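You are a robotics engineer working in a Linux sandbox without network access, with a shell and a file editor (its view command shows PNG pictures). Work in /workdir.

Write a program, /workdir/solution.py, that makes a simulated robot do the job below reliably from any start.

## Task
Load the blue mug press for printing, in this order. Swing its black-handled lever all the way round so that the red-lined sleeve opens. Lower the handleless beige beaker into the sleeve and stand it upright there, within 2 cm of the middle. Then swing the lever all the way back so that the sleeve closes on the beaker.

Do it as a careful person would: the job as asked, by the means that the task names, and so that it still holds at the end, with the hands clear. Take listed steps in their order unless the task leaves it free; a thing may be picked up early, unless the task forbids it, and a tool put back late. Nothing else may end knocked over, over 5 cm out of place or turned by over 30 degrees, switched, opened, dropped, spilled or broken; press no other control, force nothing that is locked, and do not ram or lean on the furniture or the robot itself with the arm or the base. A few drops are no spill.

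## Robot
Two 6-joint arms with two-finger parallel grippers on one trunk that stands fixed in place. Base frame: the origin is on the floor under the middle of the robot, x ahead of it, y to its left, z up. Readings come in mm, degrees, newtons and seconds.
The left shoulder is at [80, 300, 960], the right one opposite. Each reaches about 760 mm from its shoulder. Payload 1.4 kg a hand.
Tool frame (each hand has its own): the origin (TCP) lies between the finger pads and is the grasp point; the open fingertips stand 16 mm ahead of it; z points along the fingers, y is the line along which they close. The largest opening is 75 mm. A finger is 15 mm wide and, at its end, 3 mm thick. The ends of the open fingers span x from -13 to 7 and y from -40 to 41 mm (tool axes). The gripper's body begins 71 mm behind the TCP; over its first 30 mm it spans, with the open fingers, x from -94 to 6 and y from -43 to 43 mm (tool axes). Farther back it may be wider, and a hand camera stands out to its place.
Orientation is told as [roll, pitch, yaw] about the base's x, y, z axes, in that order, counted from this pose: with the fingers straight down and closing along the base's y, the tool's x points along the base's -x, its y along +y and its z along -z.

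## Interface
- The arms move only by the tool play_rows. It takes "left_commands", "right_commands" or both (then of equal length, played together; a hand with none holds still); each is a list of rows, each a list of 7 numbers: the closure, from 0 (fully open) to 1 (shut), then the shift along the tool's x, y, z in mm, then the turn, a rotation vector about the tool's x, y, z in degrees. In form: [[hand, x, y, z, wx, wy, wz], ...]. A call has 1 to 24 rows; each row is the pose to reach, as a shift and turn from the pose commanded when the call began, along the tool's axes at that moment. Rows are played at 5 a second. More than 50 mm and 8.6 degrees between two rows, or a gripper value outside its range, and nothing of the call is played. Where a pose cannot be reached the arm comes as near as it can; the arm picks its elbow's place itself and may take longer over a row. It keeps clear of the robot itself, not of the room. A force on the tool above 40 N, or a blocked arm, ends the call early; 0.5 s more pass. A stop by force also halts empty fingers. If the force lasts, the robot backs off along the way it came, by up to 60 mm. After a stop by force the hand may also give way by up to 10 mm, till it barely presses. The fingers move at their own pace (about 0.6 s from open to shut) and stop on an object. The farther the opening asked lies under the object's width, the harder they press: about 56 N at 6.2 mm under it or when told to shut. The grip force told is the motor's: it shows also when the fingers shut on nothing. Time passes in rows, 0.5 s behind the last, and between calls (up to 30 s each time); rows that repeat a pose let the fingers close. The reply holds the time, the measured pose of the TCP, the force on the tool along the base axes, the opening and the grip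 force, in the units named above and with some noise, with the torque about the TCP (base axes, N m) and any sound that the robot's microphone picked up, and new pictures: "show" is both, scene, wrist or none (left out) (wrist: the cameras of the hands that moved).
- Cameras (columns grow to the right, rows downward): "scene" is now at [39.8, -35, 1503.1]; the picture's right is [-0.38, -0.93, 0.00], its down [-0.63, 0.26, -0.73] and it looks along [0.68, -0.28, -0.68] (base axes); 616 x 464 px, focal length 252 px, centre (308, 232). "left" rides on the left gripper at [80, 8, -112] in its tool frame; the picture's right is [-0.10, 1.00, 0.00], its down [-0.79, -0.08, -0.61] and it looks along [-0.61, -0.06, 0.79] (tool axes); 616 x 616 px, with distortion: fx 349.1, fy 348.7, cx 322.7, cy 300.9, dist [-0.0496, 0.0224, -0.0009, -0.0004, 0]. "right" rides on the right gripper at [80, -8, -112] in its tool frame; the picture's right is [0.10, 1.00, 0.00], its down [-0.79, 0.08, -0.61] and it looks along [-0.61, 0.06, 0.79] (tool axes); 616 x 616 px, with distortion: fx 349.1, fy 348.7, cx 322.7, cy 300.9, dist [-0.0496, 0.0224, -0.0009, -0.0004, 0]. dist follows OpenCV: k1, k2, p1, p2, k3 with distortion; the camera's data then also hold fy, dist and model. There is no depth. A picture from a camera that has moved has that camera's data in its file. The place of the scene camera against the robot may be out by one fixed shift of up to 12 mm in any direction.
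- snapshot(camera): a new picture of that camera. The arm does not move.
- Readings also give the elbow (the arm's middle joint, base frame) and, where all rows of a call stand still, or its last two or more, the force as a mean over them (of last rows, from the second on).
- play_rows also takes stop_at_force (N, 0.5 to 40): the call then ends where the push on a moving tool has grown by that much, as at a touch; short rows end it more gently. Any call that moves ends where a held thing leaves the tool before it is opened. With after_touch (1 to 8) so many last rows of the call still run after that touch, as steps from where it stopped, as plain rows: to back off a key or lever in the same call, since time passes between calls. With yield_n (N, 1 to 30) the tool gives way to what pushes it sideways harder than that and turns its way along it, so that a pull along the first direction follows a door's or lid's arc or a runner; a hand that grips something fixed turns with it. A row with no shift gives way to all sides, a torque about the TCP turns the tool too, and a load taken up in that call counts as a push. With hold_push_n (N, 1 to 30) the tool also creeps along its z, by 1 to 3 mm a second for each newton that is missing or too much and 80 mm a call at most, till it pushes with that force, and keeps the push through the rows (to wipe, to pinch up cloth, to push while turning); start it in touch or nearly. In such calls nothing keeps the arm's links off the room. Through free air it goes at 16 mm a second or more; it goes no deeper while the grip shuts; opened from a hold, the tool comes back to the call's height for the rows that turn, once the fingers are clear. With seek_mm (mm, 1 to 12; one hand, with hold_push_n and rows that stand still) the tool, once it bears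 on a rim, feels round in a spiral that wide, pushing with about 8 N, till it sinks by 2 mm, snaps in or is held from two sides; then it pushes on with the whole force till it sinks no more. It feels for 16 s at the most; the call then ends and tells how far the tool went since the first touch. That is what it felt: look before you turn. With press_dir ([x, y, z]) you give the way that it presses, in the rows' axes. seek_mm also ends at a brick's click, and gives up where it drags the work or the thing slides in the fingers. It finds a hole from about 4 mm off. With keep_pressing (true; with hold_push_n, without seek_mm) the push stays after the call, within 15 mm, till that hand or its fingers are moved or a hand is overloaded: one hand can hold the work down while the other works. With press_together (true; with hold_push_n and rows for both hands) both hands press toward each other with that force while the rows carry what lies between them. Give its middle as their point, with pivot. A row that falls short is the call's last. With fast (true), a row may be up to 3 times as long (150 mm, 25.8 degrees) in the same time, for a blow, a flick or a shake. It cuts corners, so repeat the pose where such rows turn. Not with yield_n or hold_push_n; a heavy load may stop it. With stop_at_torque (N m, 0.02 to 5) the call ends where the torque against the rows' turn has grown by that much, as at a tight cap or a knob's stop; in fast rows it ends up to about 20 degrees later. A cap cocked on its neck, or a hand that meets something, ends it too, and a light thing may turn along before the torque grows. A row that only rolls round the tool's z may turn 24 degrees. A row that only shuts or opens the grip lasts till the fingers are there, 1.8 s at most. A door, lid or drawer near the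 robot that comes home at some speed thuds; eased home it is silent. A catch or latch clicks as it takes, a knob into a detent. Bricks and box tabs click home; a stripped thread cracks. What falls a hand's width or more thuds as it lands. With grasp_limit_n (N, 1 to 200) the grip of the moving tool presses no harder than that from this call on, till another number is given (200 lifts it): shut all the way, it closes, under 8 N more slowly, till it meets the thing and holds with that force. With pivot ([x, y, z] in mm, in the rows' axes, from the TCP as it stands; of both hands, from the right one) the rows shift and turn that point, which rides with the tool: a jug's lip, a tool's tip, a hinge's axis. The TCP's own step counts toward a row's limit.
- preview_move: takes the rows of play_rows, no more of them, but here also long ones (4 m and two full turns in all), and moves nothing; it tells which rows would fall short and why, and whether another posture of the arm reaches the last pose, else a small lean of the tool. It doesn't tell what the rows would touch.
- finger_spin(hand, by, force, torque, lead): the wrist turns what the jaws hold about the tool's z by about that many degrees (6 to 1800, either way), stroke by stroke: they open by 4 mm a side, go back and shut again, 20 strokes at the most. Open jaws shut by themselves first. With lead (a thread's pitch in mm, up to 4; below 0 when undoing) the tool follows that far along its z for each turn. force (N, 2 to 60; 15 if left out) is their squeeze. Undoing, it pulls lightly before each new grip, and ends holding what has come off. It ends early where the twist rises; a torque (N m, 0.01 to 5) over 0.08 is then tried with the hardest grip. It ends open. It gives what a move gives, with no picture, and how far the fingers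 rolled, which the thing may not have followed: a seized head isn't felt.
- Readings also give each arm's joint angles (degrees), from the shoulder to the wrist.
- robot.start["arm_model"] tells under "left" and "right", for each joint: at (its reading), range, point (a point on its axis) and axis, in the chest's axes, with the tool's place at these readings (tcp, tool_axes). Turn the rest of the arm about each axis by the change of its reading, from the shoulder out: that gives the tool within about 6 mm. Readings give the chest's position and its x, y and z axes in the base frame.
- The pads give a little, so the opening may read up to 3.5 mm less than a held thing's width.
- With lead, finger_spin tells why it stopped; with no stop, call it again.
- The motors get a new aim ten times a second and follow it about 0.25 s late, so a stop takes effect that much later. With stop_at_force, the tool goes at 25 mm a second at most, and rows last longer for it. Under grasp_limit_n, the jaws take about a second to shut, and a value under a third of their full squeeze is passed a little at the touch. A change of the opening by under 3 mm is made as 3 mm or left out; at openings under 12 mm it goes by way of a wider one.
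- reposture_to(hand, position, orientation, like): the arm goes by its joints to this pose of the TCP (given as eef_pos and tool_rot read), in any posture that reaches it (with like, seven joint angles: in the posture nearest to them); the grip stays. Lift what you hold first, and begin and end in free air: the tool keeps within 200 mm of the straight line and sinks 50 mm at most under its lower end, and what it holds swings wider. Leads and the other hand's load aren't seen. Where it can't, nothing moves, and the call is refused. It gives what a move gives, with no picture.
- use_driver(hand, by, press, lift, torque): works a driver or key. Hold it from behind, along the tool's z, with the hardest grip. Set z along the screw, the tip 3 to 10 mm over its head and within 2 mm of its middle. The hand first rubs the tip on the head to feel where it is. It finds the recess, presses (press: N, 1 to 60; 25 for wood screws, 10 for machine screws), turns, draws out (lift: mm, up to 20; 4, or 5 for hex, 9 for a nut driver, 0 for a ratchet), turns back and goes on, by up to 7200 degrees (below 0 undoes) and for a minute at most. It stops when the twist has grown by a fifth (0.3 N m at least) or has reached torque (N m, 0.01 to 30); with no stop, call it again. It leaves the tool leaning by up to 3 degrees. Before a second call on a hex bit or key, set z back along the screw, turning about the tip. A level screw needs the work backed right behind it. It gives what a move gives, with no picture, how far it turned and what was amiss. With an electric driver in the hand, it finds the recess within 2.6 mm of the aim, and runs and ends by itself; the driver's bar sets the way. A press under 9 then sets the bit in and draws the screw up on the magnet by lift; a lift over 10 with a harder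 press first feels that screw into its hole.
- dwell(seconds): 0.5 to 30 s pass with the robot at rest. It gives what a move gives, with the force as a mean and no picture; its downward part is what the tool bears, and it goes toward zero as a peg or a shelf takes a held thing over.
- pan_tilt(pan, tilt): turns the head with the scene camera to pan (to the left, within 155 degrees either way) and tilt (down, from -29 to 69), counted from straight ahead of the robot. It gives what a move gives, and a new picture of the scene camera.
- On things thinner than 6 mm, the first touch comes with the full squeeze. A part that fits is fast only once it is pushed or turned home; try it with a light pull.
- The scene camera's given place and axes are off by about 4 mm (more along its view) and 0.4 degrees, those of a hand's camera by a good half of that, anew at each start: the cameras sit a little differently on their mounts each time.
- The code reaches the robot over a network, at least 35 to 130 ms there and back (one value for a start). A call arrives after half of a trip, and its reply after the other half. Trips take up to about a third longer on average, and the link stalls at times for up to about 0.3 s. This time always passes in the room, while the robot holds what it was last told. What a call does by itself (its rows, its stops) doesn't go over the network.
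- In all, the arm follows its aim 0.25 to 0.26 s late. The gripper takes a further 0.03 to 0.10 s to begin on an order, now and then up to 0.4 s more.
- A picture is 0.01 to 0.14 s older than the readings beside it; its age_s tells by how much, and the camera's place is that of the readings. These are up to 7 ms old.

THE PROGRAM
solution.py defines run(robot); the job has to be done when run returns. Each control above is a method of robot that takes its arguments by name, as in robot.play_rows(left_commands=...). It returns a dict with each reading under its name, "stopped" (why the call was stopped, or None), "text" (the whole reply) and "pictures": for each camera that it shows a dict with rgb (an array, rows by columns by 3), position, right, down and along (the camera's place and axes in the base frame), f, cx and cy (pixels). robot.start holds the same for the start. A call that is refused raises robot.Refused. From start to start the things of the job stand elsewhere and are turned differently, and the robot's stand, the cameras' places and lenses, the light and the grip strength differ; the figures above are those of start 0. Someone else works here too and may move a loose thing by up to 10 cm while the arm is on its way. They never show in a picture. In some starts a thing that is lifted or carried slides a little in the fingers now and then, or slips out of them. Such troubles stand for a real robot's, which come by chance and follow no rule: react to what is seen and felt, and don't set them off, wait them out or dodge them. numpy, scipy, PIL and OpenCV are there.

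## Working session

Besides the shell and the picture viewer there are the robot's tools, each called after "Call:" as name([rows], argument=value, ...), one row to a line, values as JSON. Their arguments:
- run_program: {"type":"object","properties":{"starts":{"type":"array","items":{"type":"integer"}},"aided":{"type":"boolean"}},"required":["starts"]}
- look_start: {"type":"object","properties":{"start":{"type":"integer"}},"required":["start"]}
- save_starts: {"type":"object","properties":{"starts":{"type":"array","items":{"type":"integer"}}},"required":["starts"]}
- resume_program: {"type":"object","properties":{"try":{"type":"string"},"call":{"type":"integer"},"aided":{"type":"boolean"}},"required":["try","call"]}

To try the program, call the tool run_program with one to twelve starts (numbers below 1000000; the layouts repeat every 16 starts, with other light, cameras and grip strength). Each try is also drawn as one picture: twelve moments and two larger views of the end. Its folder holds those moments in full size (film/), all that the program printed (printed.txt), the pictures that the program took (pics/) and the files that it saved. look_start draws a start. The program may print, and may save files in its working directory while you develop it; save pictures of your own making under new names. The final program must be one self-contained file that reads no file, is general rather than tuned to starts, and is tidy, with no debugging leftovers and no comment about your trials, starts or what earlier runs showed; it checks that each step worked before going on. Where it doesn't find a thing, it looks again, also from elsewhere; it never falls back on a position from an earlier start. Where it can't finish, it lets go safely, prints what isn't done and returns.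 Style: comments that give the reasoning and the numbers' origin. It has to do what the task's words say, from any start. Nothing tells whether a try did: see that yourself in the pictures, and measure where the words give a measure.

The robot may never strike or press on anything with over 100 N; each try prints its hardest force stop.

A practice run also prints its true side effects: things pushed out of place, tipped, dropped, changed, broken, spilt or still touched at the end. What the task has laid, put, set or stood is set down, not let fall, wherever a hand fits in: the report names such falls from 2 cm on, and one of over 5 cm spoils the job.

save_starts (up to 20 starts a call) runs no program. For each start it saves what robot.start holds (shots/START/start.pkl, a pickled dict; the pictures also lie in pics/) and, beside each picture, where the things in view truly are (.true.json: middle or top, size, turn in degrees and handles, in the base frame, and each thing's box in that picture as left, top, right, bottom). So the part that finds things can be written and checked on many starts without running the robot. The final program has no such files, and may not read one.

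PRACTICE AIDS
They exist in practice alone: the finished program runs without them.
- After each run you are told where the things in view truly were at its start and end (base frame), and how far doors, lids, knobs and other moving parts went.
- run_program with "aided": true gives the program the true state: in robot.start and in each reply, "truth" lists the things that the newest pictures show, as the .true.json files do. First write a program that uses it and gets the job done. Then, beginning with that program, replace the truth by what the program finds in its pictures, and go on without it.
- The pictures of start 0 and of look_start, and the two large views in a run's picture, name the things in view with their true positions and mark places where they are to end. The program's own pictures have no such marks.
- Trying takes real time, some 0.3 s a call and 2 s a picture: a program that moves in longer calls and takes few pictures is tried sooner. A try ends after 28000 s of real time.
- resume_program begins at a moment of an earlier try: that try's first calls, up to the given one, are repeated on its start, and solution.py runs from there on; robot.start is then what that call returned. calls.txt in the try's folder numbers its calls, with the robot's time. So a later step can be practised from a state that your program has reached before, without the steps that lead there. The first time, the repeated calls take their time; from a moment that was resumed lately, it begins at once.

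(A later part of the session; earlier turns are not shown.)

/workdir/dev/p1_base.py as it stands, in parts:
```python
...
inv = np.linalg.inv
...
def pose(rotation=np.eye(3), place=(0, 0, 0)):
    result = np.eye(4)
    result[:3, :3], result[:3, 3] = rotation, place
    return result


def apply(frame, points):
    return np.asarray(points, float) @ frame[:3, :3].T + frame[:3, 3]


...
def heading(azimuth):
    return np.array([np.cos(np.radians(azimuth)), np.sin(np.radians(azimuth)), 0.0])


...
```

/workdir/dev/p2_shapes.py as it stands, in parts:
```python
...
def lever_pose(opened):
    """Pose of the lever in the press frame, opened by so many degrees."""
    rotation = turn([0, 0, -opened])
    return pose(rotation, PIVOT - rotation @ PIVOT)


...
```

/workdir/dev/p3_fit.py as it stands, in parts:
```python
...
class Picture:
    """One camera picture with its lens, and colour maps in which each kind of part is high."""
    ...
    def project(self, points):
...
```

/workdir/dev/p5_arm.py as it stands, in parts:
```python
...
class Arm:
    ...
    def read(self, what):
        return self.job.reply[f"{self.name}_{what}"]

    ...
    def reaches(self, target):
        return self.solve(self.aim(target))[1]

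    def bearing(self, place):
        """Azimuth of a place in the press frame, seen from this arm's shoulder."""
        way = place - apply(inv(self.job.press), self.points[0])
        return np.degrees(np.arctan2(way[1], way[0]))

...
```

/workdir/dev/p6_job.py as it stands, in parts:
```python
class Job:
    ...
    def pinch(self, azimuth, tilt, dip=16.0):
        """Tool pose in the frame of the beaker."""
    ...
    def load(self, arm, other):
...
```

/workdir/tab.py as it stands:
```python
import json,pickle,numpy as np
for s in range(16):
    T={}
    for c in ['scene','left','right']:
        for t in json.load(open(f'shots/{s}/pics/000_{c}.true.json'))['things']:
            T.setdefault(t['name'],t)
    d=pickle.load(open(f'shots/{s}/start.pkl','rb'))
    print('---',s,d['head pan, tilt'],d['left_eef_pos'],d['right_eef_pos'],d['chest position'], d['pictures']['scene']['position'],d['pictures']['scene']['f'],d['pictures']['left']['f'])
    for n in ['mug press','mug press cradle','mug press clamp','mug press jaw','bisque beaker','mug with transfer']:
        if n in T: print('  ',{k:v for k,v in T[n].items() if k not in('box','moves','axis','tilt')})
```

View /workdir/m1.png

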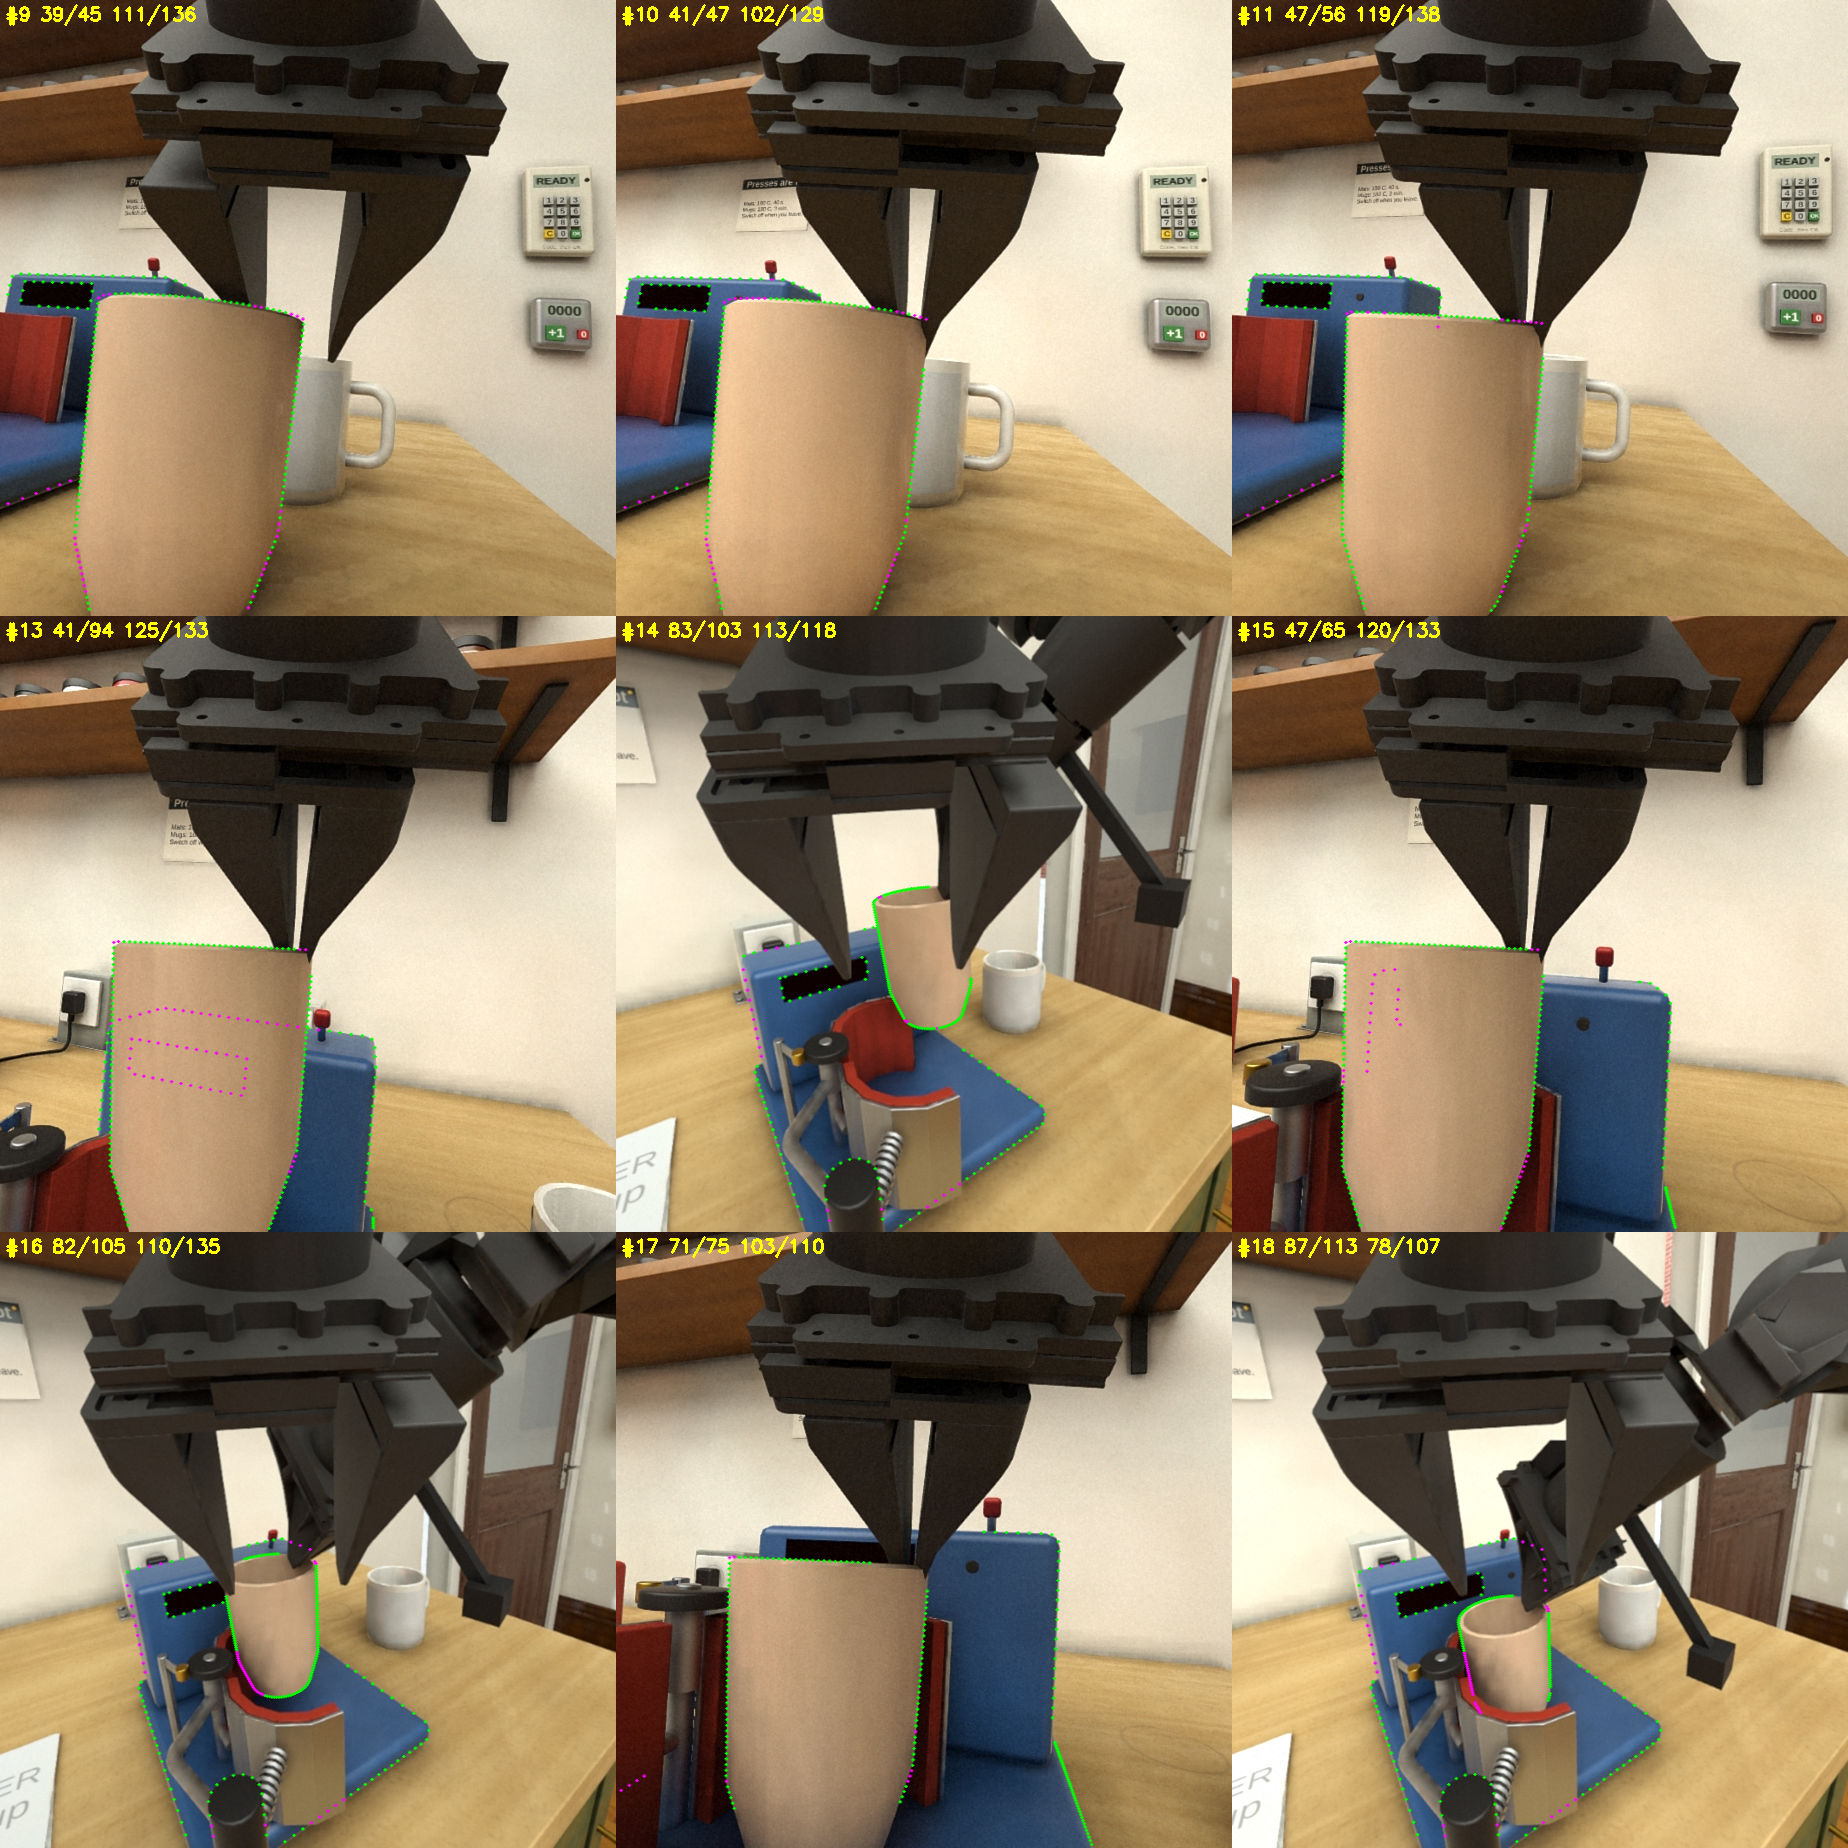

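```bash
cd /workdir/dev && cat common.py && cat > ov.py <<'E'
import pickle,sys
exec(open('/workdir/dev/common.py').read())
F=pickle.load(open('/workdir/runs/007_start0/fits.pkl','rb'))
seen={};
for k,d,px,e,a,s,cam in F:
    seen.setdefault(k,(d,cam))
L=list(seen.values())
def ring(a0,a1,r,z): return np.array([r*heading(a)+[0,0,z] for a in np.arange(a0,a1+.1,10)])
out=[]
for i,op in ((1,0),(4,58),(14,58),(17,58),(21,58),(23,11.4)):
    d,cam=L[i]; p=Picture(d)
    if i in(3,22,23): pass
    im=cv2.resize(d['rgb'],None,fx=2,fy=2,interpolation=cv2.INTER_CUBIC)
    for r in (44,54):
        for pts,col in ((ring(-70,80,r,112),(0,255,0)),(apply(lever_pose(op-14 if i!=23 else -11.4),ring(100,250,r,112)),(0,255,255))):
            for q in p.project(apply(inv(cam),pts)): cv2.circle(im,tuple(np.round((q*2+.5)*16).astype(int)),24,col,-1,cv2.LINE_AA,4)
    c=p.project(apply(inv(cam),[[-20,0,90]]))[0]*2
    x,y=int(np.clip(c[0]-300,0,632)),int(np.clip(c[1]-300,0,632))
    out.append(im[y:y+600,x:x+600][::-1,::-1,::-1])
cv2.imwrite('/workdir/m1.png',np.vstack([np.hstack(out[:3]),np.hstack(out[3:])]))
E
python3 ov.py; python3 ../tab.py | head -40
```

```text
import pickle,glob,time,json,sys
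exec(''.join(open('/workdir/dev/'+f).read() for f in ['p1_base.py','p2_shapes.py','p3_fit.py','p4_find.py']))
np.set_printoptions(suppress=True,linewidth=200)
def show(fit,s=1):
    im=cv2.resize(fit.picture.data['rgb'],None,fx=s,fy=s)
    o=Outline(fit.picture,fit.camera_at(fit.x),fit.parts);e=o.edges(2) if len(o.pixels) else []
    for p,k in zip(o.pixels,e): cv2.circle(im,tuple(np.round(((p+.5)*s-.5)*16).astype(int)),20,(0,255,0) if abs(k)<1.2 else (255,0,255),-1,cv2.LINE_AA,4)
    return im[::-1,::-1,::-1] if 'dist' in fit.picture.data else im[:,:,::-1]Traceback (most recent call last):
  File "/workdir/dev/../tab.py", line 5, in <module>
    for t in json.load(open(f'shots/{s}/pics/000_{c}.true.json'))['things']:
                       ~~~~^^^^^^^^^^^^^^^^^^^^^^^^^^^^^^^^^^^^^
FileNotFoundError: [Errno 2] No such file or directory: 'shots/0/pics/000_scene.true.json'
```

View /workdir/m1.png

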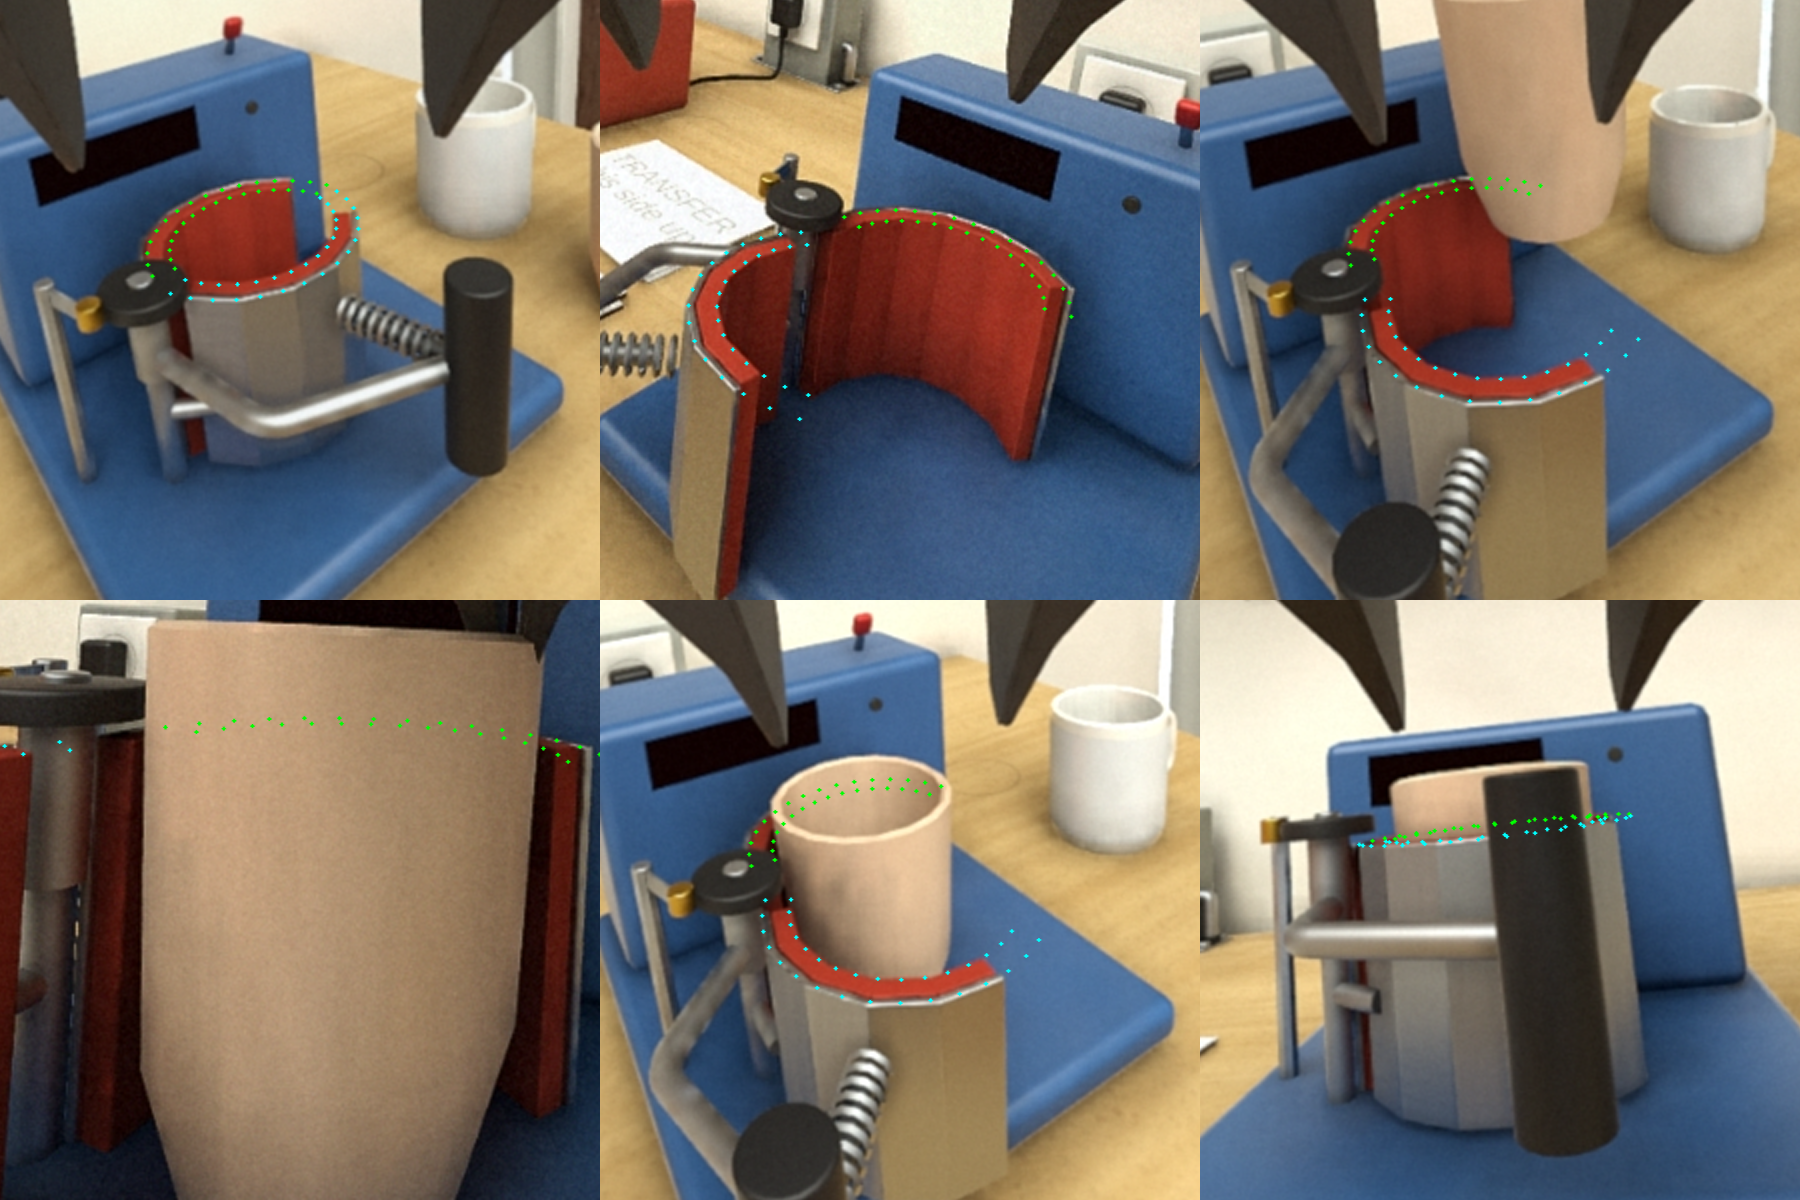

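```bash
cd /workdir && python3 tab.py | head -40; cd dev; cat > reach.py <<'E'
exec(open('/workdir/dev/common.py').read())
exec(open('/workdir/dev/p5_arm.py').read())
exec(open('/workdir/dev/p6_job.py').read())
class R: start=pickle.load(open('/workdir/shots/0/start.pkl','rb'))
job=Job(R)
def mintilt(arm,foot,az,sag=15):
    for t in range(20,95,2):
        dip=min(26,30/np.tan(np.radians(t)))
        if arm.reaches(pose(place=np.add(foot,[0,0,sag]))@job.pinch(az,t,dip)): return t
    return None
for c in ((598,-50),(598,0),(598,50),(648,150)):
    job.press=pose(place=(*c,880))
    for arm in (job.left,job.right):
        b=arm.bearing(np.zeros(3))
        print(c,arm.name,round(b),[[mintilt(arm,(0,0,z),az) for z in (24,60,120)] for az in (b,np.clip(b,-25,15),np.clip(b,-15,0))])
E
python3 reach.py
```

```text
--- 0 [-22.2, 42.9] [398.1, 297.0, 887.0] [394.7, -300.7, 886.0] [-0.0, 0.1, 959.9] [  39.8  -35.  1503.1] 252.5 349.1
   {'name': 'mug press', 'centre': [633.0, 0.0, 960.0], 'size': [220.0, 240.0, 160.0], 'yaw': -90.0, 'foot_top_z': [880.0, 1040.0]}
   {'name': 'mug press cradle', 'top': [598.0, 0.0, 904.0], 'size': [90.0, 90.0], 'yaw': -90.0}
   {'name': 'mug press clamp', 'centre': [528.0, 8.0, 974.0], 'handles': [[500.0, -22.0, 970.0]], 'pivot': [590.0, 64.0, 949.0], 'now': 58.0, 'shut_open': [0.0, 58.0]}
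   {'name': 'mug press jaw', 'centre': [573.0, 4.0, 949.0], 'pivot': [590.0, 64.0, 949.0], 'now': -0.0, 'shut_open': [0.0, 14.0]}
   {'name': 'bisque beaker', 'centre': [528.0, -220.0, 933.0], 'size': [78.0, 68.0, 106.0], 'yaw': -39.0, 'foot_top_z': [880.0, 986.0]}
   {'name': 'mug with transfer', 'centre': [668.0, -247.0, 927.0], 'size': [115.0, 80.0, 95.0], 'yaw': -90.0, 'foot_top_z': [880.0, 975.0]}
--- 1 [-21.0, 39.6] [398.6, 298.0, 887.1] [397.4, -302.4, 885.7] [-0.1, 0.1, 960.2] [  43.2  -34.2 1508.5] 255.2 349.1
   {'name': 'mug press', 'centre': [633.0, -50.0, 960.0], 'size': [220.0, 240.0, 160.0], 'yaw': -90.0, 'foot_top_z': [880.0, 1040.0]}
   {'name': 'mug press cradle', 'top': [598.0, -50.0, 904.0], 'size': [90.0, 90.0], 'yaw': -90.0}
   {'name': 'mug press clamp', 'centre': [528.0, -42.0, 974.0], 'handles': [[500.0, -72.0, 970.0]], 'pivot': [590.0, 14.0, 949.0], 'now': 58.0, 'shut_open': [0.0, 58.0]}
   {'name': 'mug press jaw', 'centre': [573.0, -46.0, 949.0], 'pivot': [590.0, 14.0, 949.0], 'now': -0.0, 'shut_open': [0.0, 14.0]}
   {'name': 'bisque beaker', 'centre': [560.0, -301.0, 933.0], 'size': [78.0, 68.0, 106.0], 'yaw': 76.0, 'foot_top_z': [880.0, 986.0]}
   {'name': 'mug with transfer', 'centre': [668.0, -297.0, 927.0], 'size': [115.0, 80.0, 95.0], 'yaw': -90.0, 'foot_top_z': [880.0, 975.0]}
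--- 2 [-20.0, 52.4] [397.9, 299.7, 885.3] [308.6, -301.6, 884.8] [-0.2, -0.1, 959.8] [  31.8  -28.3 1488.5] 272.1 349.1
   {'name': 'mug press', 'centre': [633.0, 50.0, 960.0], 'size': [220.0, 240.0, 160.0], 'yaw': -90.0, 'foot_top_z': [880.0, 1040.0]}
   {'name': 'mug press cradle', 'top': [598.0, 50.0, 904.0], 'size': [90.0, 90.0], 'yaw': -90.0}
   {'name': 'mug press clamp', 'centre': [528.0, 58.0, 974.0], 'handles': [[500.0, 28.0, 970.0]], 'pivot': [590.0, 114.0, 949.0], 'now': 58.0, 'shut_open': [0.0, 58.0]}
   {'name': 'mug press jaw', 'centre': [573.0, 54.0, 949.0], 'pivot': [590.0, 114.0, 949.0], 'now': -0.0, 'shut_open': [0.0, 14.0]}
   {'name': 'bisque beaker', 'centre': [462.0, -243.0, 933.0], 'size': [78.0, 68.0, 106.0], 'yaw': 117.0, 'foot_top_z': [880.0, 986.0]}
   {'name': 'mug with transfer', 'centre': [668.0, -197.0, 927.0], 'size': [115.0, 80.0, 95.0], 'yaw': -90.0, 'foot_top_z': [880.0, 975.0]}
--- 3 [-19.9, 37.2] [397.3, 300.8, 885.3] [306.6, -299.6, 884.4] [0.1, 0.1, 960.0] [  45.5  -33.1 1512.4] 245.4 349.1
   {'name': 'mug press', 'centre': [633.0, 0.0, 960.0], 'size': [220.0, 240.0, 160.0], 'yaw': -90.0, 'foot_top_z': [880.0, 1040.0]}
   {'name': 'mug press cradle', 'top': [598.0, 0.0, 904.0], 'size': [90.0, 90.0], 'yaw': -90.0}
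   {'name': 'mug press clamp', 'centre': [528.0, 8.0, 974.0], 'handles': [[500.0, -22.0, 970.0]], 'pivot': [590.0, 64.0, 949.0], 'now': 58.0, 'shut_open': [0.0, 58.0]}
   {'name': 'mug press jaw', 'centre': [573.0, 4.0, 949.0], 'pivot': [590.0, 64.0, 949.0], 'now': -0.0, 'shut_open': [0.0, 14.0]}
   {'name': 'bisque beaker', 'centre': [451.0, -224.0, 933.0], 'size': [78.0, 68.0, 106.0], 'yaw': -79.0, 'foot_top_z': [880.0, 986.0]}
   {'name': 'mug with transfer', 'centre': [668.0, -247.0, 927.0], 'size': [115.0, 80.0, 95.0], 'yaw': -90.0, 'foot_top_z': [880.0, 975.0]}
--- 4 [5.5, 53.5] [399.8, 299.5, 886.7] [398.2, -300.6, 885.7] [-0.1, -0.0, 960.1] [  35.1    7.8 1486.9] 291.9 349.1
   {'name': 'mug press', 'centre': [633.0, 50.0, 960.0], 'size': [220.0, 240.0, 160.0], 'yaw': -90.0, 'foot_top_z': [880.0, 1040.0]}
   {'name': 'mug press cradle', 'top': [598.0, 50.0, 904.0], 'size': [90.0, 90.0], 'yaw': -90.0}
   {'name': 'mug press clamp', 'centre': [528.0, 58.0, 974.0], 'handles': [[500.0, 28.0, 970.0]], 'pivot': [590.0, 114.0, 949.0], 'now': 58.0, 'shut_open': [0.0, 58.0]}
   {'name': 'mug press jaw', 'centre': [573.0, 54.0, 949.0], 'pivot': [590.0, 114.0, 949.0], 'now': -0.0, 'shut_open': [0.0, 14.0]}
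   {'name': 'bisque beaker', 'centre': [532.0, -163.0, 933.0], 'size': [78.0, 68.0, 106.0], 'yaw': -40.0, 'foot_top_z': [880.0, 986.0]}
   {'name': 'mug with transfer', 'centre': [668.0, -197.0, 927.0], 'size': [115.0, 80.0, 95.0], 'yaw': -90.0, 'foot_top_z': [880.0, 975.0]}
--- 5 [1.1, 42.5] [397.4, 299.1, 885.4] [398.6, -300.3, 885.1] [-0.2, 0.1, 959.9] [  47.     1.8 1503.7] 319.2 349.1
   {'name': 'mug press', 'centre': [683.0, 150.0, 960.0], 'size': [220.0, 240.0, 160.0], 'yaw': -90.0, 'foot_top_z': [880.0, 1040.0]}
   {'name': 'mug press clamp', 'centre': [578.0, 158.0, 974.0], 'handles': [[550.0, 128.0, 970.0]], 'pivot': [640.0, 214.0, 949.0], 'now': 58.0, 'shut_open': [0.0, 58.0]}
   {'name': 'mug press jaw', 'centre': [623.0, 154.0, 949.0], 'pivot': [640.0, 214.0, 949.0], 'now': -0.0, 'shut_open': [0.0, 14.0]}
   {'name': 'bisque beaker', 'centre': [560.0, -136.0, 933.0], 'size': [78.0, 68.0, 106.0], 'yaw': 95.0, 'foot_top_z': [880.0, 986.0]}
(598, -50) left -33 [[54, 58, 68], [56, 60, 68], [60, 64, 72]]
(598, -50) right 25 [[44, 48, 58], [42, 48, 56], [42, 48, 58]]
(598, 0) left -29 [[48, 54, 62], [50, 54, 62], [52, 56, 66]]
(598, 0) right 29 [[48, 54, 62], [48, 52, 60], [48, 54, 62]]
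(598, 50) left -25 [[44, 48, 58], [44, 48, 58], [46, 50, 60]]
(598, 50) right 33 [[54, 58, 68], [54, 58, 66], [56, 60, 70]]
(648, 150) left -14 [[46, 52, 60], [46, 52, 60], [46, 52, 60]]
(648, 150) right 37 [[80, 86, None], [80, 84, 94], [88, 92, None]]
```

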